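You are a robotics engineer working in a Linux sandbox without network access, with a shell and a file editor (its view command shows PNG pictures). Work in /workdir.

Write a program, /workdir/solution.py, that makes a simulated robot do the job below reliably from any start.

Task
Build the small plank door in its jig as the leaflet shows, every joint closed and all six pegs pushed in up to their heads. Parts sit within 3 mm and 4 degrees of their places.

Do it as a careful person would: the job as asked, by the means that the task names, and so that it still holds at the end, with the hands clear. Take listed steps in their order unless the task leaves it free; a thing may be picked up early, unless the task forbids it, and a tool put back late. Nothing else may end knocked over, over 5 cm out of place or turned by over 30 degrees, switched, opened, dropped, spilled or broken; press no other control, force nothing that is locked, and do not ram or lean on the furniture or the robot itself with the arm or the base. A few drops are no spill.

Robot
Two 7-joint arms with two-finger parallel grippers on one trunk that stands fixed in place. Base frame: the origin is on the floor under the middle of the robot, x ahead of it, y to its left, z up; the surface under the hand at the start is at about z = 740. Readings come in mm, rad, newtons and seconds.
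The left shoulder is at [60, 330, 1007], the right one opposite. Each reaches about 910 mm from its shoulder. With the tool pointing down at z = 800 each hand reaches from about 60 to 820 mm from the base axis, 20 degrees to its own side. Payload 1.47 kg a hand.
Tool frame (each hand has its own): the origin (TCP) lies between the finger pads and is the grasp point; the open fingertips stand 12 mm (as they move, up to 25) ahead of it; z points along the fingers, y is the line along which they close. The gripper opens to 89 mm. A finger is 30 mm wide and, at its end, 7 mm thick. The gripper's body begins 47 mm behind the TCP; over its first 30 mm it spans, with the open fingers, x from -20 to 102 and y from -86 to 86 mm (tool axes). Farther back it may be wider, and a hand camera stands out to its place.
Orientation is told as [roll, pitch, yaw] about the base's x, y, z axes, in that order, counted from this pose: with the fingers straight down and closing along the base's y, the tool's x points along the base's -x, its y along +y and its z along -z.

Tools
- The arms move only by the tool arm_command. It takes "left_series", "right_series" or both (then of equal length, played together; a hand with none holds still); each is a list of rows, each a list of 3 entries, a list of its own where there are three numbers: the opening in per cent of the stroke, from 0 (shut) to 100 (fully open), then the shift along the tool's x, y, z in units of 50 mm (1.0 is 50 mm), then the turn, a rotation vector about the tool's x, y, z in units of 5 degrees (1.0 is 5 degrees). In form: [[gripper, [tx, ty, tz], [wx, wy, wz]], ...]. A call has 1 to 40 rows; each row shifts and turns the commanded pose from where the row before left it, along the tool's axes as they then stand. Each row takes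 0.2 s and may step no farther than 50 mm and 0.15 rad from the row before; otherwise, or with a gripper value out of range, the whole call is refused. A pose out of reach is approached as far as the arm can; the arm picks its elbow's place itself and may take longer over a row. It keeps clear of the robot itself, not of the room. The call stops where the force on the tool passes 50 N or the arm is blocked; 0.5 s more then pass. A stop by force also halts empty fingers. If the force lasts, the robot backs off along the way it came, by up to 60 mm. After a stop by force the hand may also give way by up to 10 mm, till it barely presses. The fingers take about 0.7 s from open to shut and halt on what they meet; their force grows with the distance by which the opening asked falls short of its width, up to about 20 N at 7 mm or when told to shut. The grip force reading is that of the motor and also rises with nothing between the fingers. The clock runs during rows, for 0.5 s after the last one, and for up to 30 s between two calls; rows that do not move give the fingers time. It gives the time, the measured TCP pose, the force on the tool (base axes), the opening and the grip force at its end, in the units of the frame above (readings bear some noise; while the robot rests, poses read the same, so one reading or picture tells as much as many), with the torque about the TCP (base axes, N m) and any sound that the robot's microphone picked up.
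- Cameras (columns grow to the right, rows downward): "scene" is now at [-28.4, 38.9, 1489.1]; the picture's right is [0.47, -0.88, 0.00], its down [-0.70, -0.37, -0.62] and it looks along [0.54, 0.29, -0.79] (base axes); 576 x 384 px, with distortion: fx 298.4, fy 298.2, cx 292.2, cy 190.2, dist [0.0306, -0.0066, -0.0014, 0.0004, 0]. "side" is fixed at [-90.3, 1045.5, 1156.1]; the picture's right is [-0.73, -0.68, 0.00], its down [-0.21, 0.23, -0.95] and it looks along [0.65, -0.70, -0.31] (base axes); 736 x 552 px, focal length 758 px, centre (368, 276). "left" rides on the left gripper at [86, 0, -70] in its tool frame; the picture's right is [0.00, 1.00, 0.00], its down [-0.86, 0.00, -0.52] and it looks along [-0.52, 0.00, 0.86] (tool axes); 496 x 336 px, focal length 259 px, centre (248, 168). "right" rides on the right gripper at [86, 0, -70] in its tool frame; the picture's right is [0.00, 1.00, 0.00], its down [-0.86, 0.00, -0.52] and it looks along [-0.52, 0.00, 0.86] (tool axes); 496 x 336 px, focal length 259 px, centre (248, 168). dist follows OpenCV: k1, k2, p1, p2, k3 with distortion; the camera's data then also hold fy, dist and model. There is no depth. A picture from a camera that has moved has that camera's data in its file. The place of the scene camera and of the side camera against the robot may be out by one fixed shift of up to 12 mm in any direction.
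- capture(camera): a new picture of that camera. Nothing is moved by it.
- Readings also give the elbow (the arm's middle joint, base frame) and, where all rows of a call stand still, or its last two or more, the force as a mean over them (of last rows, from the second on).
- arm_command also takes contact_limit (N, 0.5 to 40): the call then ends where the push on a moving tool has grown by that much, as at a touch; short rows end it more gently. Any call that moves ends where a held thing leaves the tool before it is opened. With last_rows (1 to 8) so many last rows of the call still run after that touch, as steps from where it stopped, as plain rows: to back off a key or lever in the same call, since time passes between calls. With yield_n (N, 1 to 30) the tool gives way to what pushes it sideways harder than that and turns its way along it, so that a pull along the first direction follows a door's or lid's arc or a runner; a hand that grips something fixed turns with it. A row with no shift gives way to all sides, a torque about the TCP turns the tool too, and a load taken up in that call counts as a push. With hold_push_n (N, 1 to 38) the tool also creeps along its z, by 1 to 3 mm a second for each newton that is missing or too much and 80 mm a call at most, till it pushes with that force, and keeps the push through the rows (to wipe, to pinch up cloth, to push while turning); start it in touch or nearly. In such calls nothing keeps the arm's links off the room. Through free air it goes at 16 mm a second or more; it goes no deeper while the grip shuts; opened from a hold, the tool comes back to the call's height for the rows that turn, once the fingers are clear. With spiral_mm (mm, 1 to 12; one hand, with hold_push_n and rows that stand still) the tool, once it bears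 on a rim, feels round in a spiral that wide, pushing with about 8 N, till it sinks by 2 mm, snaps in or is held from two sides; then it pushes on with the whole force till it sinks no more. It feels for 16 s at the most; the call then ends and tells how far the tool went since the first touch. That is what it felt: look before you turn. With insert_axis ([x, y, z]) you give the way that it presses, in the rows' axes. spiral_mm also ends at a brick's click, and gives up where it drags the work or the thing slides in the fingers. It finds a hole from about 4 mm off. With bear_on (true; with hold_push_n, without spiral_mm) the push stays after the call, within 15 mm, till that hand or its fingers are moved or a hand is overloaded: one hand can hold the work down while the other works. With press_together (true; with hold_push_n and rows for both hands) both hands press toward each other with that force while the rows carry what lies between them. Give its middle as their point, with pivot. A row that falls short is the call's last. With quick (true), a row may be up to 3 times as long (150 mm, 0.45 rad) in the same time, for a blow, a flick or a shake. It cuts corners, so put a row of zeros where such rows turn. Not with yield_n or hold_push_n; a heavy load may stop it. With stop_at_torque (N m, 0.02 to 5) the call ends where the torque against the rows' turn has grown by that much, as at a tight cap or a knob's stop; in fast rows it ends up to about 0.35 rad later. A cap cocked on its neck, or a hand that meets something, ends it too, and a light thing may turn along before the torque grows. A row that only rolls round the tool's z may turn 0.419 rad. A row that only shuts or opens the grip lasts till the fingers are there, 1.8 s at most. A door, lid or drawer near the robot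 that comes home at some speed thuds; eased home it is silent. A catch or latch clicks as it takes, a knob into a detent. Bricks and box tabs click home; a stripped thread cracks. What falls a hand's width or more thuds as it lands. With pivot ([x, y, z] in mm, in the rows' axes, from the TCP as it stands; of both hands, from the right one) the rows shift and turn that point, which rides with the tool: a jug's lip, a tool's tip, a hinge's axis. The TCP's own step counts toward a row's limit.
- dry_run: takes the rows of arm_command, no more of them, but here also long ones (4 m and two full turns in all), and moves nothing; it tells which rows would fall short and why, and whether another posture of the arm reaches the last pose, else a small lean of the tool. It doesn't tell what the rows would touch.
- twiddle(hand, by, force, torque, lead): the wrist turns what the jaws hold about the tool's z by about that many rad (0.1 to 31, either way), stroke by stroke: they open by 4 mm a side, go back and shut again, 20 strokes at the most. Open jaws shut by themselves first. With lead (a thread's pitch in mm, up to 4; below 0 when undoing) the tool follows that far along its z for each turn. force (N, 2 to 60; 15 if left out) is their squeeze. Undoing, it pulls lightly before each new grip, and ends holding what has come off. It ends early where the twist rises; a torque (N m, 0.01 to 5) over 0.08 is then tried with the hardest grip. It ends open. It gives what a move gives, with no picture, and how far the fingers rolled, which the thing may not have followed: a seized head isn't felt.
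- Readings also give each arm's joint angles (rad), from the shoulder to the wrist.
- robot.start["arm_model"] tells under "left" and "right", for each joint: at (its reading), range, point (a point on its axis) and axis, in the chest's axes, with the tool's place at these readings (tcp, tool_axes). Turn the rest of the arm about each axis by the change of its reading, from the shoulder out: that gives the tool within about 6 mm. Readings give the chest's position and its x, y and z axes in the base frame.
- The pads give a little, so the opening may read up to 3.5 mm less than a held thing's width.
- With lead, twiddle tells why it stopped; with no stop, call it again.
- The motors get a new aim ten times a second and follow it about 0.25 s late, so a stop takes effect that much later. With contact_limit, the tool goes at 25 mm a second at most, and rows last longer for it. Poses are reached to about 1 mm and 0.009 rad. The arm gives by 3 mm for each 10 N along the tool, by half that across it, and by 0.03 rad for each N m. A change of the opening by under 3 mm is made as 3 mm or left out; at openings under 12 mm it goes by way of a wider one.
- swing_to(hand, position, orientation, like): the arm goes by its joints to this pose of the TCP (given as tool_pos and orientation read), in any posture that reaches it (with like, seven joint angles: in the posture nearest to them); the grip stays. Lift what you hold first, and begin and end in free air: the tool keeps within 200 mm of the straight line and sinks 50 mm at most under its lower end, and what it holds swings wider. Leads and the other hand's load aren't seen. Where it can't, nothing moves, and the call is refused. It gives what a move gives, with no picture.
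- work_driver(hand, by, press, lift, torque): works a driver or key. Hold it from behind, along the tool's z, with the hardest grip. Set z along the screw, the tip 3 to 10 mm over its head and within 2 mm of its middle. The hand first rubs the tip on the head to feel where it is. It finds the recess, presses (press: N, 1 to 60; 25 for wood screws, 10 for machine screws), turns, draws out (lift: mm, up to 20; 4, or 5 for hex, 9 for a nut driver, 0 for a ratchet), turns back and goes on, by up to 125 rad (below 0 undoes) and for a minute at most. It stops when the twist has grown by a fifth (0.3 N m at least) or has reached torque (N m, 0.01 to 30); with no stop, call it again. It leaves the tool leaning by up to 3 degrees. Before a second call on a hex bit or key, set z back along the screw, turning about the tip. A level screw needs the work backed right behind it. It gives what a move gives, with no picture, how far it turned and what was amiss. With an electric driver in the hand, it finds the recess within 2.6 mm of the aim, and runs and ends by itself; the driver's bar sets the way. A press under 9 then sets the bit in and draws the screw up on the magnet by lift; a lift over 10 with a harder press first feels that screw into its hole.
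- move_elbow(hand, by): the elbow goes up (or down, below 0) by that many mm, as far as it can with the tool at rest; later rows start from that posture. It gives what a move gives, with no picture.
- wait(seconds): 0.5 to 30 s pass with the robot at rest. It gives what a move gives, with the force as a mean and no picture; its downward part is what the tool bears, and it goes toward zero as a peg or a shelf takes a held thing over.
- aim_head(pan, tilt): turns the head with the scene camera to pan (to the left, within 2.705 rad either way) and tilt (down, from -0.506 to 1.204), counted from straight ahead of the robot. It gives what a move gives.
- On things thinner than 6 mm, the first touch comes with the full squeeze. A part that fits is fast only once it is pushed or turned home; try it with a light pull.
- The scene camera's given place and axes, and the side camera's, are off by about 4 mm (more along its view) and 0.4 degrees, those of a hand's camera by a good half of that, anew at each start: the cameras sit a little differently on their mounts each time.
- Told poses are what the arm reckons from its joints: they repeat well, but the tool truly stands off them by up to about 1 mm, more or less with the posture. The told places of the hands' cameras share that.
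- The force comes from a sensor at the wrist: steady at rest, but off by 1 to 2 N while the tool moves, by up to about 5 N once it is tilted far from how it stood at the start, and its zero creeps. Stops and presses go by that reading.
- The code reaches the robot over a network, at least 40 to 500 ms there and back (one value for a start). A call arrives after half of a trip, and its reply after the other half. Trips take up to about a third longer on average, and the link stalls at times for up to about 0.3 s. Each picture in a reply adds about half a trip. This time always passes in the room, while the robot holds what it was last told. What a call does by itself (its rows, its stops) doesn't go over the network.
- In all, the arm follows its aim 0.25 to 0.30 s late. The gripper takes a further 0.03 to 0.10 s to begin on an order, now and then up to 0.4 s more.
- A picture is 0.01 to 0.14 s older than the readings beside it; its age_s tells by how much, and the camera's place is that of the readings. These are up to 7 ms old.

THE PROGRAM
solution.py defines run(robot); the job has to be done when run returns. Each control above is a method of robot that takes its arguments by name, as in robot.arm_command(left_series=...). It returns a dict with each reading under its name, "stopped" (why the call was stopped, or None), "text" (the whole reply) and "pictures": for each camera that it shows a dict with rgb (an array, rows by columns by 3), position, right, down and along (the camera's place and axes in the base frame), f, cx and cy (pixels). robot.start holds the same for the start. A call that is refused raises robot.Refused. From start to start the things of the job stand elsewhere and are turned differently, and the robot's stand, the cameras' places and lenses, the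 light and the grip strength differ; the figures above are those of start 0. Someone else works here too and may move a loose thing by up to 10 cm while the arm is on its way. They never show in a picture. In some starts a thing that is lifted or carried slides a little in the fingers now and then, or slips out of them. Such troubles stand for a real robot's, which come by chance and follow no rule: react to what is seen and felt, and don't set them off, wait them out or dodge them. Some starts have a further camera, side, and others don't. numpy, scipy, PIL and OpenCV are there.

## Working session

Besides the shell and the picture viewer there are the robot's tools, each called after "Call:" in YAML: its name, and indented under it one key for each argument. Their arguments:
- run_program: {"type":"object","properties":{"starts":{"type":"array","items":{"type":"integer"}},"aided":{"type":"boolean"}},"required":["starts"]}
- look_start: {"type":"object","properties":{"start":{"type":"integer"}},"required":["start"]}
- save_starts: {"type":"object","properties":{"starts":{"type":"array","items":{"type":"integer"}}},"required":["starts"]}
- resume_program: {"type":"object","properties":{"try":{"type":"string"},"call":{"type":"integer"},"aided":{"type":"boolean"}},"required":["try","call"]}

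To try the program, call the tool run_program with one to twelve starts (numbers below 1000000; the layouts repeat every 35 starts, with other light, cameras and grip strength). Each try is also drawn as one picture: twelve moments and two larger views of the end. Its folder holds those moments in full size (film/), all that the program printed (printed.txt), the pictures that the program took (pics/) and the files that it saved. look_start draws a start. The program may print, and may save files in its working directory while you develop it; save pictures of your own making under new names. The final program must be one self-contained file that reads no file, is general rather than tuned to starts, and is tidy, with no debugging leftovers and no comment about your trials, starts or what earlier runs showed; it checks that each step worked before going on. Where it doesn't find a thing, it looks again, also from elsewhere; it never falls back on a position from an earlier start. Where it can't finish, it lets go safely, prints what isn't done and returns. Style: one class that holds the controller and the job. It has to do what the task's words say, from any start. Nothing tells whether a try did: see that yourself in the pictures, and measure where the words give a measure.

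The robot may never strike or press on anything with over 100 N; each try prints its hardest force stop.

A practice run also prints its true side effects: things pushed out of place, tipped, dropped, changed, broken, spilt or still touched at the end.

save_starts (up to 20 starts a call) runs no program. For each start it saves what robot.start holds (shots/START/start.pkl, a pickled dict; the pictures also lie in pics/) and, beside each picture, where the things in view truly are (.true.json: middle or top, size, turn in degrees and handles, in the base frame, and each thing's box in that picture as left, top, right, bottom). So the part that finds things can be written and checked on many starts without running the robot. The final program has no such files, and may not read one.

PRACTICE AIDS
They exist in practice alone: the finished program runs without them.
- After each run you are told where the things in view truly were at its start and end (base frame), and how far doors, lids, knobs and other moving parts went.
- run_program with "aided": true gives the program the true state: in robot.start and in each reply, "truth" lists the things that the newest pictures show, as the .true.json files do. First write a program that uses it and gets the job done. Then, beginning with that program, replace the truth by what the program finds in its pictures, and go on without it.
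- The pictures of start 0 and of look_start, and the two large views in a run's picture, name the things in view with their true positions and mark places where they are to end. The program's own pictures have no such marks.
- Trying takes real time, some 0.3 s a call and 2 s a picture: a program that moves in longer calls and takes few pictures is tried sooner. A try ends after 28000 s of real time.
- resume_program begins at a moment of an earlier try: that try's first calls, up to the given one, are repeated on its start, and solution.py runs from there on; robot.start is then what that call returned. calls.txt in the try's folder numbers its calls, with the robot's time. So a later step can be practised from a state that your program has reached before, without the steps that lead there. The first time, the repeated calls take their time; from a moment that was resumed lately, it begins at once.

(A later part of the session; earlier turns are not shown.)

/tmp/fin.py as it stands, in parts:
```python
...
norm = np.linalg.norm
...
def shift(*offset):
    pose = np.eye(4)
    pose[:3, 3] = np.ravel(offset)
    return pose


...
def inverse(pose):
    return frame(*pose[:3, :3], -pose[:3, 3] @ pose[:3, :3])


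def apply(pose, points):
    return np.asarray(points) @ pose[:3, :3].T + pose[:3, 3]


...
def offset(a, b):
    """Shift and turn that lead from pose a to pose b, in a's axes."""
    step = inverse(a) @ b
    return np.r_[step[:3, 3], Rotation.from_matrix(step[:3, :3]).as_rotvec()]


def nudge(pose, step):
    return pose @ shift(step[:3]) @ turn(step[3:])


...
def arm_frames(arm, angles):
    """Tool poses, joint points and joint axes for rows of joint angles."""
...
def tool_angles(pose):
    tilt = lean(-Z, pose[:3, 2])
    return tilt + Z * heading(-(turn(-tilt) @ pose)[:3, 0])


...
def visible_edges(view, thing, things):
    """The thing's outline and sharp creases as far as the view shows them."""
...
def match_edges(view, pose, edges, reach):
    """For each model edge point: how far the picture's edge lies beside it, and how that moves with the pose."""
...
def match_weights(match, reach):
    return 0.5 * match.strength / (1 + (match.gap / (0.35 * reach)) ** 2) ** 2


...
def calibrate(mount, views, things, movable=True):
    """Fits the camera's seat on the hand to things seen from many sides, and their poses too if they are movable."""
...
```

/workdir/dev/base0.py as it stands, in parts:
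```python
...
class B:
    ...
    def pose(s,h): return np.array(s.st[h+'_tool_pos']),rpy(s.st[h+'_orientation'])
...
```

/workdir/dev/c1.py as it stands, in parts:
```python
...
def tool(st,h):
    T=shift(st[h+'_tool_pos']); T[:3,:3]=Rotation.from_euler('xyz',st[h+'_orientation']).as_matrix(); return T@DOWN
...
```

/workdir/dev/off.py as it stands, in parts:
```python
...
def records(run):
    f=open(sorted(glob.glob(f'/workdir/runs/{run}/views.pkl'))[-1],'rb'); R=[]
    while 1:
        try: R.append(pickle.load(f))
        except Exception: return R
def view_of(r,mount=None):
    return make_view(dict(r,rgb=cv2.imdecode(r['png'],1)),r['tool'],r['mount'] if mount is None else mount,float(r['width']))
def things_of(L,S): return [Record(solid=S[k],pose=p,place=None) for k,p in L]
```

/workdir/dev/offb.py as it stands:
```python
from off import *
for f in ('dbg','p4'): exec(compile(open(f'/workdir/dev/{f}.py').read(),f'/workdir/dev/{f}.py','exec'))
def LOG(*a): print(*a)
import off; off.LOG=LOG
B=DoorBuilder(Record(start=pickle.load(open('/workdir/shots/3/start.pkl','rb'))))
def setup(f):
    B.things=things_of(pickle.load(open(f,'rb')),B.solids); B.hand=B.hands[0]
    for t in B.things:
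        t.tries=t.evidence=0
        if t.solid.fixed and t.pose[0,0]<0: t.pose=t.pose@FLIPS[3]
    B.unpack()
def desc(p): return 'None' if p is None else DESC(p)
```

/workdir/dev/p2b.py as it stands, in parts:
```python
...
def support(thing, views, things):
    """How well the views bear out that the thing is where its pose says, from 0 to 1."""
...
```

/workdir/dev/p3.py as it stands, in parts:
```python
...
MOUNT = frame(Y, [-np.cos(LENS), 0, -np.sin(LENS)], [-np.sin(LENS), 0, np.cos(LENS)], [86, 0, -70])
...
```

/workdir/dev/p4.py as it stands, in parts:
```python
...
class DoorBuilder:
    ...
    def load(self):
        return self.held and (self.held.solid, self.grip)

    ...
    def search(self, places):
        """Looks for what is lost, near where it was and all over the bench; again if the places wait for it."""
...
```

View /workdir/view/a.png

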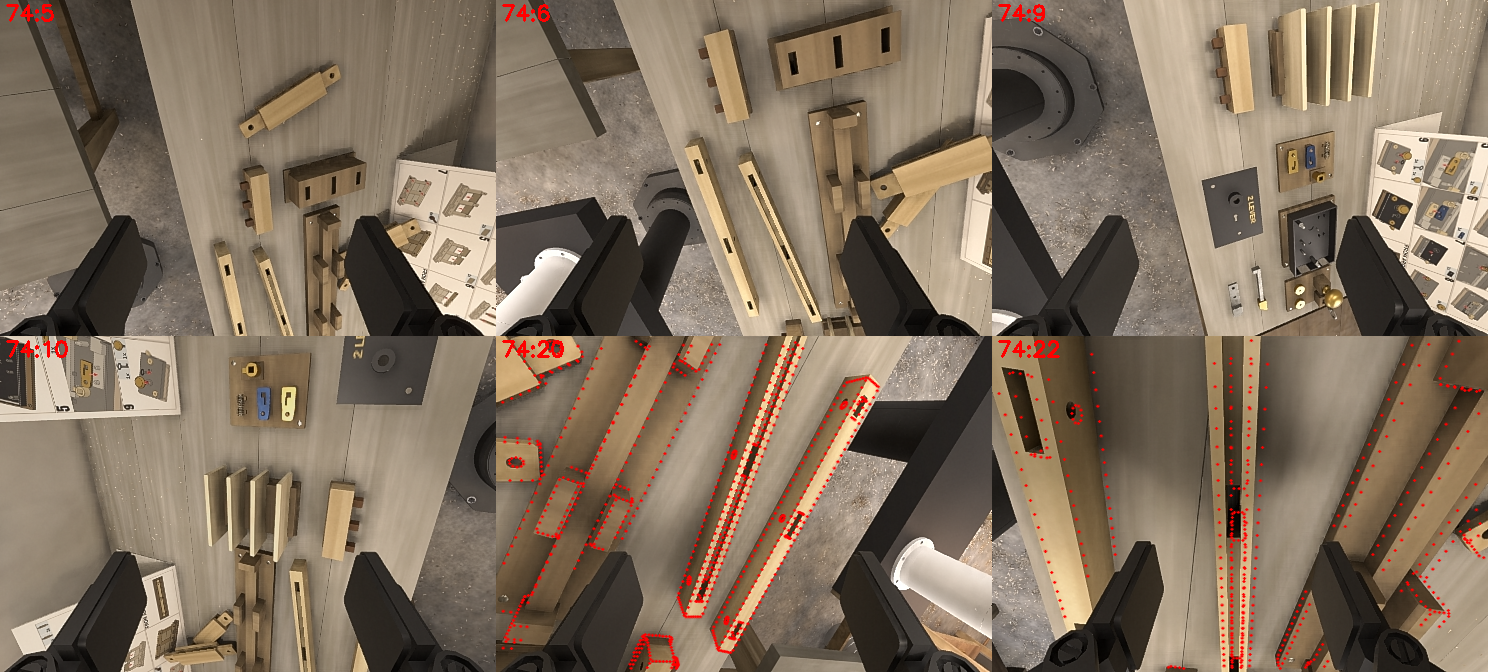

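```bash
cd /workdir/dev; cat > t35.py <<'E'
from offb import *
run=sys.argv[1]
raw=[]
with open(f'../runs/{run}/views.pkl','rb') as f:
    for i in range(20): raw.append(pickle.load(f))
views=[view_of(r,MOUNT) for r in raw]
T=things_of(pickle.load(open(f'../runs/{run}/things.pkl','rb')),B.solids)
jx,jy=[float(a) for a in sys.argv[2:4]]
F=[t for t in T if t.solid.fixed and t.solid.wooden]
for t in F:
    rel=t.pose[:2,3]-(jx,jy)
    t.pose=shift(jx+{'peg block':-144}.get(t.solid.name,0), jy+min((0,300,-320),key=lambda y:abs(y-rel[1])),740)
m=calibrate(MOUNT,views,F,False)
print('mount',offset(MOUNT,m)*(1,1,1,1e3,1e3,1e3),[round(float(support(t,views,T)),2) for t in F])
for i,v in enumerate(views):
    n=sum(len(visible_edges(v,t,T)) for t in F)
    s0=[round(float(support(t,[v],T)),2) for t in F]
    mi=calibrate(m,[v],F,False)
    print(i,n,v.tool[:3,3].round(),np.degrees(tool_angles(v.tool)).round(),offset(MOUNT,mi)*(1,1,1,1e3,1e3,1e3),s0,[round(float(support(t,[v],T)),2) for t in F])
E
python3 t35.py 021_start74 672 340;  python3 t35.py 021_start49 672 240
```

```text
mount [-0.74  2.88  1.27 11.43  8.58 -6.56] [0.61, 0.58, 0.52, 0.43, 0.53]
0 927 [ 343. -110. 1076.] [ 2.  5. 36.] [ 1.08  3.5   0.14 15.47  9.69 -3.82] [0.51, 0.0, 0.0, 0.43, 0.41] [0.77, 0.0, 0.0, 0.61, 0.76]
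1 94 [ 386.   58. 1068.] [  17.   -9. -172.] [  -1.65  -85.76  -31.19 -240.43  -12.1    56.63] [0.0, 0.0, 0.0, 0.28, 0.0] [0.0, 0.0, 0.0, 0.78, 0.0]
2 730 [ 351.  261. 1065.] [ 20.   8. -16.] [  1.92  -0.48   1.65   4.31  -1.85 -10.47] [0.65, 0.29, 0.28, 0.0, 0.3] [0.82, 0.71, 0.6, 0.0, 0.36]
3 73 [ 387.  479. 1067.] [  17.   -9. -172.] [ -17.92  -21.86  -96.52 -142.47   20.94   50.13] [0.0, 0.0, 0.4, 0.0, 0.0] [0.0, 0.0, 0.61, 0.0, 0.0]
4 384 [ 351.  681. 1065.] [ 21.   8. -16.] [  0.55   0.37   0.53   1.2    6.94 -11.05] [0.33, 0.61, 0.46, 0.0, 0.0] [0.68, 0.79, 0.63, 0.0, 0.0]
5 780 [ 417.  807. 1071.] [  8. -20. -96.] [ -1.56  -1.02   2.22  -1.03  11.3  -11.55] [0.38, 0.52, 0.4, 0.0, 0.0] [0.78, 0.74, 0.48, 0.0, 0.0]
6 695 [ 556.  597. 1072.] [   6.    2. -105.] [ -0.18  -1.43   3.89  -2.4    7.85 -10.54] [0.59, 0.3, 0.5, 0.32, 0.38] [0.73, 0.82, 0.7, 0.42, 0.61]
7 988 [ 416.  387. 1071.] [  7. -20. -96.] [ -0.27   1.4   -0.24   1.4   10.81 -13.95] [0.52, 0.0, 0.0, 0.24, 0.33] [0.81, 0.0, 0.0, 0.48, 0.64]
8 814 [ 556.  177. 1072.] [   6.    2. -104.] [-1.44  0.97 -0.86 -2.27 13.32 -3.36] [0.37, 0.0, 0.0, 0.51, 0.41] [0.77, 0.0, 0.0, 0.68, 0.74]
9 459 [ 417.  -33. 1071.] [  8. -20. -96.] [  1.32  -1.02  -1.27  -7.54   6.14 -10.65] [0.0, 0.0, 0.0, 0.35, 0.53] [0.0, 0.0, 0.0, 0.53, 0.77]
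10 1023 [ 549.  -88. 1075.] [ -8. -23.  88.] [ -2.19   3.85  -2.19  13.35   7.27 -11.13] [0.67, 0.0, 0.0, 0.5, 0.42] [0.78, 0.0, 0.0, 0.63, 0.69]
11 1057 [ 648.   96. 1064.] [  4. -17. 149.] [-1.29  3.01 -2.43 12.88 11.2  -6.73] [0.73, 0.72, 0.0, 0.53, 0.55] [0.82, 0.78, 0.0, 0.76, 0.76]
12 776 [ 551.  333. 1075.] [ -8. -23.  88.] [ -0.69   3.85   0.23  12.25   6.35 -12.36] [0.57, 0.67, 0.69, 0.0, 0.0] [0.77, 0.7, 0.68, 0.0, 0.0]
13 604 [ 648.  516. 1064.] [  4. -17. 149.] [-1.27  1.87  3.86  9.41 13.44 -7.65] [0.76, 0.51, 0.57, 0.0, 0.0] [0.77, 0.73, 0.7, 0.0, 0.0]
14 192 [ 550.  752. 1075.] [ -8. -22.  88.] [ 3.78 -2.52  3.34  0.26 -0.51 -9.84] [0.0, 0.67, 0.41, 0.0, 0.0] [0.0, 0.83, 0.57, 0.0, 0.0]
15 415 [ 623.  776. 1082.] [ 15. -31. -79.] [ -1.65  -1.7    3.54   1.76   7.24 -11.97] [0.72, 0.69, 0.61, 0.0, 0.0] [0.75, 0.71, 0.63, 0.0, 0.0]
16 440 [ 702.  558. 1072.] [ 14. -23. -83.] [  6.29  -1.91   6.46   2.71 -11.88 -17.06] [0.71, 0.59, 0.53, 0.0, 0.0] [0.74, 0.88, 0.57, 0.0, 0.0]
17 558 [ 681.  387. 1080.] [  9. -25. -82.] [  1.87   0.08   3.41   5.41   0.82 -11.42] [0.76, 0.0, 0.0, 0.03, 0.72] [0.79, 0.0, 0.0, 0.15, 0.75]
18 724 [ 738.  196. 1068.] [   3.  -24. -113.] [  1.64   0.62   3.18   6.93   0.88 -10.82] [0.72, 0.0, 0.0, 0.0, 0.74] [0.74, 0.0, 0.0, 0.0, 0.76]
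19 512 [ 691.   69. 1087.] [-26. -12.  28.] [ -0.52   5.06   6.16  19.97  15.12 -13.44] [0.38, 0.0, 0.0, 0.0, 0.67] [0.7, 0.0, 0.0, 0.0, 0.7]
mount [-1.78 -2.08  3.11  0.4  -1.76  2.98] [0.73, 0.73, 0.59, 0.62, 0.69]
0 890 [ 343. -110. 1075.] [ 2.  5. 36.] [ 0.46 -0.09 -0.09  5.1  -5.15  6.65] [0.69, 0.31, 0.0, 0.61, 0.63] [0.73, 0.32, 0.0, 0.59, 0.65]
1 78 [ 387.   60. 1067.] [  17.   -9. -172.] [   5.46  -46.03  -23.7  -129.43  -40.38   30.34] [0.0, 0.0, 0.0, 0.52, 0.0] [0.0, 0.0, 0.0, 0.71, 0.0]
2 610 [ 351.  261. 1065.] [ 21.   8. -17.] [-0.45 -4.22  3.63 -3.96 -4.9   2.62] [0.77, 0.6, 0.55, 0.15, 0.0] [0.77, 0.6, 0.58, 0.15, 0.0]
3 71 [ 387.  479. 1068.] [  17.   -9. -172.] [  -1.06  -49.81  -19.31 -135.05  -21.92   41.2 ] [0.0, 0.0, 0.44, 0.0, 0.0] [0.0, 0.0, 0.56, 0.0, 0.0]
4 215 [ 352.  681. 1065.] [ 21.   8. -17.] [-1.32 -0.06  2.09  5.05 -3.92  1.88] [0.25, 0.72, 0.49, 0.0, 0.0] [0.23, 0.74, 0.47, 0.0, 0.0]
5 613 [ 417.  807. 1070.] [  8. -20. -96.] [-0.38 -2.23  1.1   0.11 -4.47  2.46] [0.73, 0.59, 0.44, 0.0, 0.0] [0.76, 0.6, 0.46, 0.0, 0.0]
6 458 [ 556.  598. 1071.] [   7.    2. -104.] [-0.15  0.68  3.11  6.36 -4.74  2.34] [0.69, 0.72, 0.62, 0.0, 0.0] [0.66, 0.76, 0.65, 0.0, 0.0]
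7 1117 [ 416.  387. 1070.] [  7. -20. -96.] [ 0.41 -1.72  2.39  1.12 -5.97  2.82] [0.75, 0.67, 0.41, 0.45, 0.64] [0.76, 0.67, 0.43, 0.45, 0.65]
8 753 [ 555.  178. 1071.] [   6.    2. -104.] [-1.31  1.17  1.48  7.01 -4.21 -1.51] [0.73, 0.0, 0.0, 0.67, 0.65] [0.75, 0.0, 0.0, 0.67, 0.67]
9 647 [ 416.  -33. 1070.] [  8. -20. -96.] [-0.83 -3.86  1.05 -6.16 -4.45  3.49] [0.67, 0.0, 0.0, 0.5, 0.69] [0.7, 0.0, 0.0, 0.52, 0.74]
10 1062 [ 548.  -88. 1074.] [ -8. -22.  88.] [-0.51 -1.55  2.8   1.69 -5.92  1.97] [0.67, 0.26, 0.0, 0.52, 0.64] [0.71, 0.29, 0.0, 0.57, 0.66]
11 952 [ 647.   96. 1063.] [  4. -17. 149.] [-1.51 -0.94  2.87  3.43 -2.08  2.33] [0.77, 0.69, 0.0, 0.68, 0.75] [0.78, 0.7, 0.0, 0.67, 0.76]
12 600 [ 549.  332. 1074.] [ -8. -22.  88.] [-0.47  0.7   2.49  7.35 -6.87  0.2 ] [0.59, 0.64, 0.54, 0.0, 0.0] [0.71, 0.7, 0.71, 0.0, 0.0]
13 478 [ 648.  515. 1063.] [  4. -17. 149.] [-2.29 -0.85  3.24  4.   -0.71  1.55] [0.68, 0.78, 0.75, 0.0, 0.0] [0.71, 0.8, 0.77, 0.0, 0.0]
14 0 [ 551.  753. 1075.] [ -8. -22.  88.] [-1.78 -2.08  3.11  0.4  -1.76  2.98] [0.0, 0.0, 0.0, 0.0, 0.0] [0.0, 0.0, 0.0, 0.0, 0.0]
15 235 [ 624.  775. 1080.] [ 14. -31. -79.] [-2.65 -0.42  2.32  3.61  1.89  4.42] [0.58, 0.66, 0.4, 0.0, 0.0] [0.66, 0.68, 0.5, 0.0, 0.0]
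16 368 [ 703.  558. 1071.] [ 14. -23. -82.] [  6.87  -2.89   7.22  -0.28 -24.55  -3.11] [0.76, 0.77, 0.57, 0.0, 0.0] [0.75, 0.84, 0.63, 0.0, 0.0]
17 598 [ 681.  387. 1080.] [  9. -25. -82.] [  2.69  -1.06   3.77   3.17 -11.37   0.56] [0.72, 0.61, 0.17, 0.0, 0.6] [0.76, 0.65, 0.16, 0.0, 0.61]
18 993 [ 737.  195. 1068.] [   3.  -24. -113.] [-0.83 -1.13  2.42  2.72 -2.76  3.79] [0.71, 0.0, 0.0, 0.64, 0.75] [0.72, 0.0, 0.0, 0.65, 0.76]
19 490 [ 691.   69. 1086.] [-26. -12.  28.] [-1.56  0.43  3.01  7.05 -2.91  2.35] [0.73, 0.0, 0.0, 0.0, 0.66] [0.73, 0.0, 0.0, 0.0, 0.68]
```

```bash
cd /workdir/dev; cat > t36.py <<'E'
from offb import *
import re
def loadrun(run,n=20):
    raw=[]
    with open(f'../runs/{run}/views.pkl','rb') as f:
        for i in range(n): raw.append(pickle.load(f))
    views=[view_of(r,MOUNT) for r in raw]
    ang=None;k=0
    for l in open(f'../runs/{run}/log.txt'):
        if ' move ' in l: ang=np.array(re.findall(r'\[([^\]]*)\]',l)[-1].split(),float)
        if re.search(r'^\s*\d+\s+view \d+$',l.rstrip()) and k<n: views[k].angles=ang;k+=1
    T=things_of(pickle.load(open(f'../runs/{run}/things.pkl','rb')),B.solids)
    with open(f'../runs/{run}/views.pkl','rb') as f:
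        for i in range(21): r=pickle.load(f)
    return views,T,r['mount']
def cal2(mount,views,things,lens=(1,1,1),joints=0,reaches=np.geomspace(6,1.5,14)):
    n=6+6*len(things)
    st=np.r_[np.tile((0.02,0.02,0.02,100,100,100),1+len(things)),[1e-2 if a else 1e12 for a in lens],[1e4 if joints else 1e14]*7]
    seen=[(v,i,e) for v in views for i,t in enumerate(things) for e in [visible_edges(v,t,things)] if len(e)>3]
    q=np.zeros(7); arm=B.hands[0].arm
    for v in views:
        v.t0=v.tool
        f0=arm_frames(arm,v.angles[None])[0][0]
        v.J=np.array([offset(f0@mount,arm_frames(arm,(v.angles+1e-4*d)[None])[0][0]@mount)/1e-4 for d in np.eye(7)]).T
    for reach in reaches:
        M,b=np.diag(st),np.zeros(len(st)); b[-7:]=-st[-7:]*q
        for v,i,e in seen:
            m=match_edges(v,things[i].pose,e,reach)
            loc=apply(inverse(v.pose)@things[i].pose,e[:,:3]); pull=-m.by_camera[:,:3]
            dl=np.c_[(pull[:,:2]*loc[:,:2]).sum(1)/v.focal,pull[:,:2]*loc[:,2:]/v.focal]
            J=np.c_[m.by_camera,m.by_thing,dl,m.by_camera@v.J]; idx=np.r_[0:6,6*i+6:6*i+12,n:n+10]
            W=J.T*match_weights(m,reach); M[np.ix_(idx,idx)]+=W@J; b[idx]+=W@m.gap
        s=np.linalg.solve(M,b); mount=nudge(mount,s[:6]); q+=s[-7:]
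        for k,t in enumerate(things): t.pose=nudge(t.pose,s[6*k+6:6*k+12])
        for v in views: v.pose=nudge(v.tool@mount,v.J@q); v.focal+=s[n]; v.centre=v.centre+s[n+1:n+3].astype(np.float32)
    return mount,q
if __name__=='__main__':
  for run in sys.argv[1:]:
    for lens,j in (((0,0,0),0),((1,0,0),0),((1,1,1),0),((0,0,0),1)):
        views,T,m=loadrun(run)
        for v in views: v.pose=v.tool@m
        W=[t for t in T if t.solid.wooden]
        m,q=cal2(m,views,W,lens,j)
        print(run,lens,j,offset(MOUNT,m)*(1,1,1,1e3,1e3,1e3),round(views[0].focal,1),views[0].centre,q*1e3,np.array([support(t,views,T) for t in W]), W[0].pose[:3,3])
E
python3 t36.py 021_start74 021_start49 021_start53
```

```text
021_start74 (0, 0, 0) 0 [-1.71  0.53  2.12  6.38 10.85 -6.6 ] 259.0 [247.5 167.5] [ 0.  0. -0. -0.  0. -0.  0.] [0.63 0.66 0.58 0.49 0.57 0.74 0.64 0.62 0.58 0.63] [672.15 341.03 737.33]
021_start74 (1, 0, 0) 0 [-1.69  1.1   4.64  8.03 10.75 -6.6 ] 257.1 [247.5 167.5] [ 0.  0. -0. -0.  0. -0.  0.] [0.63 0.65 0.57 0.49 0.56 0.74 0.63 0.62 0.6  0.63] [672.12 341.06 737.56]
021_start74 (1, 1, 1) 0 [-2.42  1.34  2.69  3.31 10.56 -5.99] 258.8 [246.96 169.15] [ 0.  0. -0. -0.  0. -0.  0.] [0.64 0.67 0.57 0.5  0.55 0.74 0.65 0.61 0.61 0.62] [672.4  341.02 736.87]
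021_start74 (0, 0, 0) 1 [ 0.31  0.75  2.07  4.85  6.45 -6.77] 259.0 [247.5 167.5] [-3.24  5.23 -1.69 -2.94  2.43  1.41 -0.  ] [0.78 0.8  0.66 0.66 0.72 0.81 0.81 0.69 0.74 0.77] [671.86 342.14 740.15]
021_start49 (0, 0, 0) 0 [-1.64 -2.01  3.42  0.93 -2.47  2.7 ] 259.0 [247.5 167.5] [-0. -0. -0. -0.  0. -0. -0.] [0.75 0.75 0.62 0.65 0.69 0.79 0.77 0.65 0.76 0.71] [671.89 240.1  739.32]
021_start49 (1, 0, 0) 0 [-1.65 -2.19  2.66  0.48 -2.41  2.71] 259.6 [247.5 167.5] [-0. -0. -0. -0.  0. -0. -0.] [0.75 0.76 0.62 0.65 0.69 0.79 0.78 0.66 0.76 0.71] [671.9  240.09 739.24]
021_start49 (1, 1, 1) 0 [-1.34 -2.03  2.5  -0.16 -2.03  2.57] 259.7 [247.8  167.79] [-0. -0. -0. -0.  0. -0. -0.] [0.75 0.76 0.62 0.65 0.69 0.79 0.78 0.66 0.76 0.71] [671.91 240.06 739.16]
021_start49 (0, 0, 0) 1 [-1.59 -2.04  3.36  0.93 -2.69  3.01] 259.0 [247.5 167.5] [-17.6   -0.56   0.28  -0.9    0.37   0.66  -0.  ] [0.75 0.76 0.62 0.65 0.7  0.8  0.78 0.66 0.77 0.71] [673.67 250.64 739.79]
021_start53 (0, 0, 0) 0 [-0.17 -1.95 -0.77 -2.65  5.25  1.6 ] 259.0 [247.5 167.5] [ 0. -0. -0.  0.  0.  0.  0.] [0.67 0.68 0.64 0.64 0.65 0.72 0.73 0.59 0.71 0.66] [573.5  289.54 741.72]
021_start53 (1, 0, 0) 0 [-0.18 -1.61  0.66 -1.85  5.25  1.57] 257.9 [247.5 167.5] [ 0. -0. -0.  0.  0.  0.  0.] [0.67 0.68 0.63 0.63 0.65 0.72 0.73 0.59 0.7  0.67] [573.51 289.53 741.83]
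021_start53 (1, 1, 1) 0 [ 0.4  -2.32  1.94  2.4   6.46  1.2 ] 256.8 [248.24 165.73] [ 0. -0. -0.  0.  0.  0.  0.] [0.68 0.68 0.63 0.65 0.67 0.73 0.73 0.59 0.71 0.65] [573.42 289.4  742.32]
021_start53 (0, 0, 0) 1 [ 0.11 -1.63 -0.35 -1.48  4.73  0.91] 259.0 [247.5 167.5] [-6.03 -3.38 -1.21  1.67  1.92  0.02  0.  ] [0.75 0.72 0.66 0.68 0.71 0.78 0.78 0.67 0.75 0.73] [572.7  292.78 739.46]
```

```bash
cd /workdir/dev; cat p3b.py; sed -n 1,110p p1.py
```

```text
# ---------------------------------------------------------------- the arm

def arm_frames(arm, angles):
    """Tool poses, joint points and joint axes for rows of joint angles."""
    rotation, origin = np.tile(np.eye(3), (len(angles), 1, 1)), np.zeros((len(angles), 3))
    points, axes = [], []
    for point, axis, cross, angle in zip(arm.points, arm.axes, arm.crosses, (angles - arm.at).T[..., None, None]):
        points.append(rotation @ point + origin)
        axes.append(rotation @ axis)
        rotation = rotation @ (np.eye(3) + np.sin(angle) * cross + (1 - np.cos(angle)) * (cross @ cross))
        origin = points[-1] - rotation @ point
    poses = np.tile(np.eye(4), (len(angles), 1, 1))
    poses[:, :3, :3], poses[:, :3, 3] = rotation, origin
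    return poses @ arm.tool, np.stack(points, 1), np.stack(axes, 1)


def arm_follow(arm, angles, goal, rounds):
    """Least joint motion toward a tool pose: the angles, what is still missing, and the Jacobians."""
    for left in range(rounds, -1, -1):
        poses, points, axes = arm_frames(arm, angles)
        spin = Rotation.from_matrix(goal[..., :3, :3] @ poses[:, :3, :3].transpose(0, 2, 1)).as_rotvec()
        error = np.c_[(goal[..., :3, 3] - poses[:, :3, 3]) / 400, spin]
        jacobian = np.concatenate([np.cross(axes, poses[:, None, :3, 3] - points) / 400, axes], 2)
        if left:
            square = jacobian.transpose(0, 2, 1) @ jacobian + 4e-4 * np.eye(6)
            step = (jacobian @ np.linalg.solve(square, error[..., None]))[..., 0]
            angles = angles + step / np.maximum(1, np.abs(step).max(1, keepdims=True) / 0.5)
    return Record(angles=angles, miss=400 * norm(error, axis=1), jacobian=jacobian, points=points)


def make_arm(start, hand):
    model, chest = start["arm_model"][hand], frame(*start["chest axes"], start["chest position"])
    axes = unit(np.array(model["axis"]) @ chest[:3, :3].T)
    return Record(at=np.array(model["at"]), limits=np.array(model["range"]).T, axes=axes,
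                  crosses=[np.cross(np.eye(3), a) for a in axes], points=apply(chest, model["point"]),
                  tool=chest @ frame(*model["tool_axes"], model["tcp"]))



DOWN = FLIPS[2]


def tool_pose(origin, angles):
    """The tool pointing down, turned by the last of the angles and then leaning by the first two."""
    return shift(origin) @ turn(angles * (X + Y)) @ turn(angles * Z) @ DOWN


def lean(a, b):
    """The shortest turn from direction a to direction b."""
    axis = np.cross(a, b)
    return unit(axis) * np.arctan2(norm(axis), a @ b)


def tool_angles(pose):
    tilt = lean(-Z, pose[:3, 2])
    return tilt + Z * heading(-(turn(-tilt) @ pose)[:3, 0])


def wrap(angle):
    return (angle + np.pi) % (2 * np.pi) - np.pi


def between(a, b, long_way=False, step=36):
    """Poses from a to b that are one row of a command apart."""
    first, change = tool_angles(a), tool_angles(b) - tool_angles(a)
    change[2] = wrap(change[2]) - long_way * np.copysign(2 * np.pi, wrap(change[2]))
    way = b[:3, 3] - a[:3, 3]
    count = 1 + int(max(norm(way) / step, norm(change) / 0.12))
    return [tool_pose(a[:3, 3] + way * k / count, first + change * k / count) for k in range(1, count + 1)]


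def make_rows(poses, opening):
    """The rows of a command that lead along the poses."""
    steps = [offset(a, b) for a, b in zip(poses, poses[1:])]
    return [[min(100 * opening / OPEN, 100), list(s[:3] / 50), list(np.degrees(s[3:]) / 5)] for s in steps]


def stretch(arm, pose):
    """The least distance from shoulder to wrist with which the tool can have this pose."""
    x, y, z = ((arm.points[0] - pose[..., None, :3, 3]) @ pose[..., :3, :3])[..., 0, :].T
    return np.hypot(np.hypot(x, y) - 76, z + 247)


"""Builds the small plank door in its jig: stile, rails, boards, top stile, pegs.

Lengths are in mm, angles in rad, and poses are 4 x 4 matrices in the base frame. Each thing is
modelled as it stands in the finished door: x through the door, y along the jig, z up.
"""
from bisect import bisect_left
from contextlib import suppress
from functools import lru_cache
from heapq import heappop, heappush
from itertools import combinations, islice, permutations, product
from types import SimpleNamespace as Record

import cv2
import numpy as np
from scipy.spatial import ConvexHull, cKDTree
from scipy.spatial.transform import Rotation

X, Y, Z = np.eye(3)
norm = np.linalg.norm
FLIPS = [np.diag([x, y, x * y, 1.0]) for x in (1, -1) for y in (1, -1)]     # none, and half turns about x, y, z


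# ---------------------------------------------------------------- poses

def shift(*offset):
    pose = np.eye(4)
    pose[:3, 3] = np.ravel(offset)
    return pose


def turn(vector):
    pose = np.eye(4)
    pose[:3, :3] = cv2.Rodrigues(np.asarray(vector, float))[0]
    return pose


def frame(x, y, z, origin):
    pose = np.eye(4)
    pose[:3] = np.column_stack([x, y, z, origin])
    return pose


def inverse(pose):
    return frame(*pose[:3, :3], -pose[:3, 3] @ pose[:3, :3])


def apply(pose, points):
    return np.asarray(points) @ pose[:3, :3].T + pose[:3, 3]


def unit(vector):
    return vector / np.maximum(norm(vector, axis=-1, keepdims=True), 1e-9)


def offset(a, b):
    """Shift and turn that lead from pose a to pose b, in a's axes."""
    step = inverse(a) @ b
    return np.r_[step[:3, 3], Rotation.from_matrix(step[:3, :3]).as_rotvec()]


def nudge(pose, step):
    return pose @ shift(step[:3]) @ turn(step[3:])


def heading(vector):
    return np.arctan2(vector[1], vector[0])


def upright(pose):
    """The pose rolled about its x axis till its y axis is level."""
    y = unit(np.cross(Z, pose[:3, 0]) + 1e-3 * pose[:3, 1])
    return frame(pose[:3, 0], y, np.cross(pose[:3, 0], y), pose[:3, 3])


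def placed(pose, origin):
    return frame(*pose[:3, :3].T, origin)


# ---------------------------------------------------------------- solids

def block(*spans):
    """Corners of a box; each span is (from, to), or a length centred on zero."""
    return np.array(list(product(*[s if np.ndim(s) else (-s / 2, s / 2) for s in spans])), float)


def depth_in(solid, points):
    """How far points, in the solid's axes, lie inside it; below zero outside."""
    x, y, z = ((solid.high - solid.low) / 2 - np.abs(points - (solid.high + solid.low) / 2)).T
    depth = np.minimum(np.minimum(x, y), z)
    near = depth > -15
    depth[near] = -(solid.normals @ points[near].T + solid.levels[:, None]).reshape(*solid.layout, -1).max(1).min(0)
    return depth


def piece_faces(corners):
    equations = ConvexHull(corners).equations
    return equations[np.unique(equations.round(4) + 0.0, axis=0, return_index=True)[1]]


def piece_edges(corners, faces, spacing):
    """Rows of point, direction and the two face normals along the edges of a convex piece."""
    on_face = np.abs(corners @ faces[:, :3].T + faces[:, 3]) < 1e-4
    for i, j in combinations(range(len(faces)), 2):
        ends = corners[on_face[:, i] & on_face[:, j]]
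        if len(ends) >= 2:
            direction = unit(np.cross(faces[i, :3], faces[j, :3]))
            a, b = ends[np.argsort(ends @ direction)[[0, -1]]]
            count = int(round(norm(b - a) ** 0.75 * 2 / spacing))
            for k in range(count):
                yield np.r_[a + (b - a) * (k + 0.5) / count, direction, faces[i, :3], faces[j, :3]]
```

```bash
cd /workdir/dev; cp p4.py p4_021.py; cp p2.py p2_021.py; cat > t37.py <<'E'
from offb import *
import re
def angles_of(run):
    ang=None;A=[]
    for l in open(f'../runs/{run}/log.txt'):
        if ' move ' in l: ang=np.array(re.findall(r'\[([^\]]*)\]',l)[-1].split(),float)
        if re.search(r'^\s*\d+\s+view \d+$',l.rstrip()): A.append(ang)
    return A
arm=B.hands[0].arm
def bias(angles,zeros):
    told,true=arm_frames(arm,np.array([angles,angles+zeros]))[0]
    return true@inverse(told)
def cal3(mount,views,things,js,reaches=np.geomspace(8,1.5,14)):
    st=np.r_[js,np.tile((0.02,0.02,0.02,100,100,100),1+len(things))]; q=np.zeros(7)
    seen=[(v,i,e) for v in views for i,t in enumerate(things) for e in [visible_edges(v,t,things)] if len(e)>3]
    for v in views:
        _,(p,),(a,)=arm_frames(arm,v.angles[None]); R=v.pose[:3,:3]
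        v.J=np.c_[np.cross(a,v.pose[:3,3]-p)@R,a@R].T
    for reach in reaches:
        M,b=np.diag(st),np.zeros(len(st)); b[:7]=-st[:7]*q
        for v,i,e in seen:
            m=match_edges(v,things[i].pose,e,reach)
            J=np.c_[m.by_camera@v.J,m.by_camera,m.by_thing]; idx=np.r_[0:13,6*i+13:6*i+19]
            W=J.T*match_weights(m,reach); M[np.ix_(idx,idx)]+=W@J; b[idx]+=W@m.gap
        s=np.linalg.solve(M,b); mount=nudge(mount,s[7:13]); q+=s[:7]
        for k,t in enumerate(things): t.pose=nudge(t.pose,s[6*k+13:6*k+19])
        for v in views: v.pose=nudge(v.pose,v.J@s[:7]+s[7:13])
    return mount,q
def lateral(v,F,T):
    E=[(t,e) for t in F for e in [visible_edges(v,t,T)] if len(e)>3]
    if sum(len(e) for t,e in E)<120: return None
    c=np.vstack([apply(t.pose,e[:,:3]) for t,e in E]); w=1/norm(c-v.pose[:3,3],axis=1)**2; c=w@c/w.sum()
    p0=v.pose; st=np.array((.05,.05,.05,1e5,1e5,1e5))
    for reach in (8,6,5,4,3,2,1.5,1.5):
        M,b=np.diag(st),st*offset(v.pose,p0)
        for t,e in E:
            m=match_edges(v,t.pose,e,reach); W=m.by_camera.T*match_weights(m,reach); M+=W@m.by_camera; b+=W@m.gap
        v.pose=nudge(v.pose,np.linalg.solve(M,b))
    d=apply(p0@inverse(v.pose),c)-c; v.pose=p0
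    return d
if __name__=='__main__':
  for run in sys.argv[1:]:
    R=records(run); A=angles_of(run); n=next(i for i,r in enumerate(R) if len(r['things'])>12)
    test=[i for i in range(n,len(R)) if R[i]['hand']=='left'][::3]
    TV={i:view_of(R[i]) for i in test}; V=[view_of(r,R[n]['mount']) for r in R[:n]]
    for k in (1e14,1e4,1e5,1e6):
        for v,a in zip(V,A): v.angles=a; v.pose=v.tool@R[n]['mount']
        T=things_of(pickle.load(open(f'../runs/{run}/things.pkl','rb')),B.solids)
        W=[t for t in T if t.solid.wooden]
        m,q=cal3(R[n]['mount'],V,W,[1e14]+[k]*5+[1e14])
        F=[t for t in W if t.solid.name in('jig','stand')]; D=[]
        for i in test:
            v=TV[i]; v.pose=bias(A[i],q)@v.tool@m
            d=lateral(v,F,F+[t for t in things_of(R[i]['things'],B.solids) if t.solid.name not in('jig','stand')])
            if d is not None: D.append(d)
        D=np.array(D); N=norm(D,axis=1)
        print(run[4:],'%.0e'%k,q[1:6]*1e3,'sup %.3f'%np.mean([support(t,V,T) for t in W]),'z %.1f'%W[0].pose[2,3],'n',len(D),'rms',np.sqrt((D**2).mean(0)),'med %.2f p90 %.2f'%(np.median(N),np.percentile(N,90)),flush=True)
E
(timeout 560 python3 t37.py 021_start74 021_start49 021_start53 021_start44 021_start45 021_start50 > /tmp/a.txt 2>&1 &) ; timeout 560 python3 t37.py 021_start52 021_start55 021_start57 021_start61 021_start68 021_start70 > /tmp/b.txt 2>&1; sleep 5; cat /tmp/a.txt /tmp/b.txt
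```

```text
start74 1e+14 [ 0. -0. -0.  0. -0.] sup 0.613 z 737.2 n 130 rms [1.39 1.2  3.27] med 3.69 p90 5.15
start74 1e+04 [ 5.2  -1.69 -2.92  2.41  1.39] sup 0.745 z 740.1 n 129 rms [0.43 0.56 0.57] med 0.77 p90 1.31
start74 1e+05 [ 5.17 -1.67 -2.88  2.4   1.32] sup 0.745 z 740.1 n 129 rms [0.44 0.57 0.57] med 0.77 p90 1.32
start74 1e+06 [ 4.94 -1.51 -2.57  2.3   0.81] sup 0.745 z 739.9 n 129 rms [0.47 0.61 0.59] med 0.83 p90 1.39
start49 1e+14 [-0. -0. -0.  0. -0.] sup 0.715 z 739.3 n 34 rms [0.65 0.6  0.45] med 0.66 p90 1.51
start49 1e+04 [-0.63  0.31 -0.97  0.33  0.7 ] sup 0.718 z 739.9 n 35 rms [0.65 0.7  0.48] med 0.95 p90 1.57
start49 1e+05 [-0.6   0.29 -0.93  0.33  0.66] sup 0.718 z 739.9 n 35 rms [0.65 0.7  0.48] med 0.92 p90 1.54
start49 1e+06 [-0.4   0.16 -0.64  0.3   0.4 ] sup 0.717 z 739.7 n 34 rms [0.63 0.66 0.46] med 0.82 p90 1.51
start53 1e+14 [-0. -0.  0.  0.  0.] sup 0.668 z 741.7 n 44 rms [0.92 0.99 2.27] med 2.40 p90 3.92
start53 1e+04 [-3.38 -1.19  1.62  1.95  0.07] sup 0.723 z 739.4 n 45 rms [0.6  0.72 0.51] med 0.66 p90 2.08
start53 1e+05 [-3.35 -1.19  1.61  1.94  0.1 ] sup 0.723 z 739.5 n 45 rms [0.6  0.72 0.52] med 0.64 p90 2.09
start53 1e+06 [-3.12 -1.16  1.52  1.8   0.25] sup 0.724 z 739.6 n 45 rms [0.61 0.72 0.58] med 0.57 p90 2.14
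start44 1e+14 [ 0.  0. -0. -0. -0.] sup 0.724 z 740.0 n 31 rms [0.44 0.31 0.3 ] med 0.48 p90 0.90
start44 1e+04 [-0.08  0.59  0.4  -0.53 -1.12] sup 0.726 z 739.8 n 31 rms [0.36 0.43 0.36] med 0.57 p90 1.03
start44 1e+05 [-0.08  0.58  0.38 -0.53 -1.09] sup 0.726 z 739.8 n 31 rms [0.36 0.42 0.36] med 0.54 p90 1.03
start44 1e+06 [-0.05  0.49  0.22 -0.47 -0.86] sup 0.726 z 739.9 n 31 rms [0.35 0.38 0.32] med 0.50 p90 1.01
start45 1e+14 [-0.  0.  0. -0.  0.] sup 0.744 z 739.5 n 38 rms [0.37 0.43 0.56] med 0.60 p90 0.98
start45 1e+04 [-0.38  0.2  -0.19 -0.07 -0.01] sup 0.744 z 739.4 n 38 rms [0.39 0.4  0.55] med 0.57 p90 1.06
start45 1e+05 [-0.37  0.19 -0.19 -0.07 -0.01] sup 0.744 z 739.4 n 38 rms [0.39 0.4  0.55] med 0.57 p90 1.06
start52 1e+14 [-0. -0.  0.  0.  0.] sup 0.684 z 740.5 n 34 rms [0.74 0.91 1.33] med 1.69 p90 2.35
start52 1e+04 [-2.06  0.    0.78  2.23  2.28] sup 0.742 z 739.9 n 35 rms [0.42 0.35 0.57] med 0.65 p90 1.15
start52 1e+05 [-2.05  0.    0.79  2.21  2.26] sup 0.742 z 739.9 n 35 rms [0.41 0.35 0.56] med 0.65 p90 1.15
start52 1e+06 [-2.   -0.04  0.88  2.03  2.07] sup 0.741 z 739.8 n 35 rms [0.41 0.34 0.58] med 0.64 p90 1.12
start55 1e+14 [-0. -0. -0.  0. -0.] sup 0.718 z 739.2 n 36 rms [0.63 0.4  0.47] med 0.73 p90 1.24
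start55 1e+04 [-1.69 -0.18  1.11 -0.09 -1.33] sup 0.722 z 739.4 n 35 rms [0.39 0.58 0.56] med 0.77 p90 1.21
start55 1e+05 [-1.62 -0.17  1.01 -0.08 -1.25] sup 0.722 z 739.4 n 35 rms [0.39 0.55 0.54] med 0.77 p90 1.17
start55 1e+06 [-1.15 -0.13  0.49 -0.02 -0.86] sup 0.722 z 739.4 n 35 rms [0.42 0.46 0.46] med 0.62 p90 1.20
start57 1e+14 [ 0.  0. -0.  0. -0.] sup 0.726 z 739.7 n 33 rms [0.47 0.52 0.45] med 0.59 p90 1.30
start57 1e+04 [ 0.22  0.54 -0.23  0.11 -0.12] sup 0.727 z 739.9 n 33 rms [0.45 0.58 0.46] med 0.70 p90 1.37
start57 1e+05 [ 0.22  0.54 -0.23  0.11 -0.12] sup 0.727 z 739.9 n 33 rms [0.45 0.58 0.46] med 0.71 p90 1.37
start57 1e+06 [ 0.22  0.48 -0.23  0.1  -0.11] sup 0.727 z 739.9 n 33 rms [0.45 0.58 0.46] med 0.70 p90 1.37
start61 1e+14 [-0. -0. -0.  0. -0.] sup 0.755 z 740.4 n 40 rms [0.35 0.41 0.49] med 0.52 p90 1.01
start61 1e+04 [-1.14 -0.09 -1.11  0.66  0.19] sup 0.758 z 740.3 n 40 rms [0.47 0.4  0.5 ] med 0.70 p90 1.07
start61 1e+05 [-1.13 -0.09 -1.09  0.65  0.18] sup 0.758 z 740.3 n 40 rms [0.46 0.4  0.49] med 0.70 p90 1.06
start61 1e+06 [-1.01 -0.05 -0.88  0.57  0.08] sup 0.758 z 740.2 n 40 rms [0.43 0.38 0.46] med 0.64 p90 0.99
start68 1e+14 [ 0.  0. -0.  0. -0.] sup 0.717 z 738.5 n 44 rms [0.74 1.07 0.61] med 1.00 p90 2.29
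start68 1e+04 [ 3.41  0.6  -1.58  0.73  0.4 ] sup 0.724 z 738.0 n 43 rms [0.66 0.72 0.63] med 0.82 p90 1.92
start68 1e+05 [ 3.23  0.58 -1.47  0.7   0.34] sup 0.723 z 738.0 n 44 rms [0.66 0.71 0.62] med 0.83 p90 1.89
start68 1e+06 [ 2.11  0.47 -0.81  0.56 -0.04] sup 0.723 z 738.1 n 42 rms [0.65 0.8  0.51] med 0.81 p90 1.92
start70 1e+14 [-0. -0. -0.  0. -0.] sup 0.709 z 739.1 n 50 rms [0.61 0.57 0.54] med 0.80 p90 1.66
start70 1e+04 [ 0.92 -0.6  -1.36  0.09 -0.47] sup 0.716 z 738.9 n 50 rms [0.56 0.43 0.45] med 0.69 p90 1.24
start70 1e+05 [ 0.87 -0.58 -1.3   0.09 -0.51] sup 0.716 z 738.9 n 50 rms [0.56 0.43 0.45] med 0.69 p90 1.24
start70 1e+06 [ 0.49 -0.42 -1.    0.06 -0.62] sup 0.716 z 738.9 n 50 rms [0.54 0.43 0.45] med 0.69 p90 1.27
```

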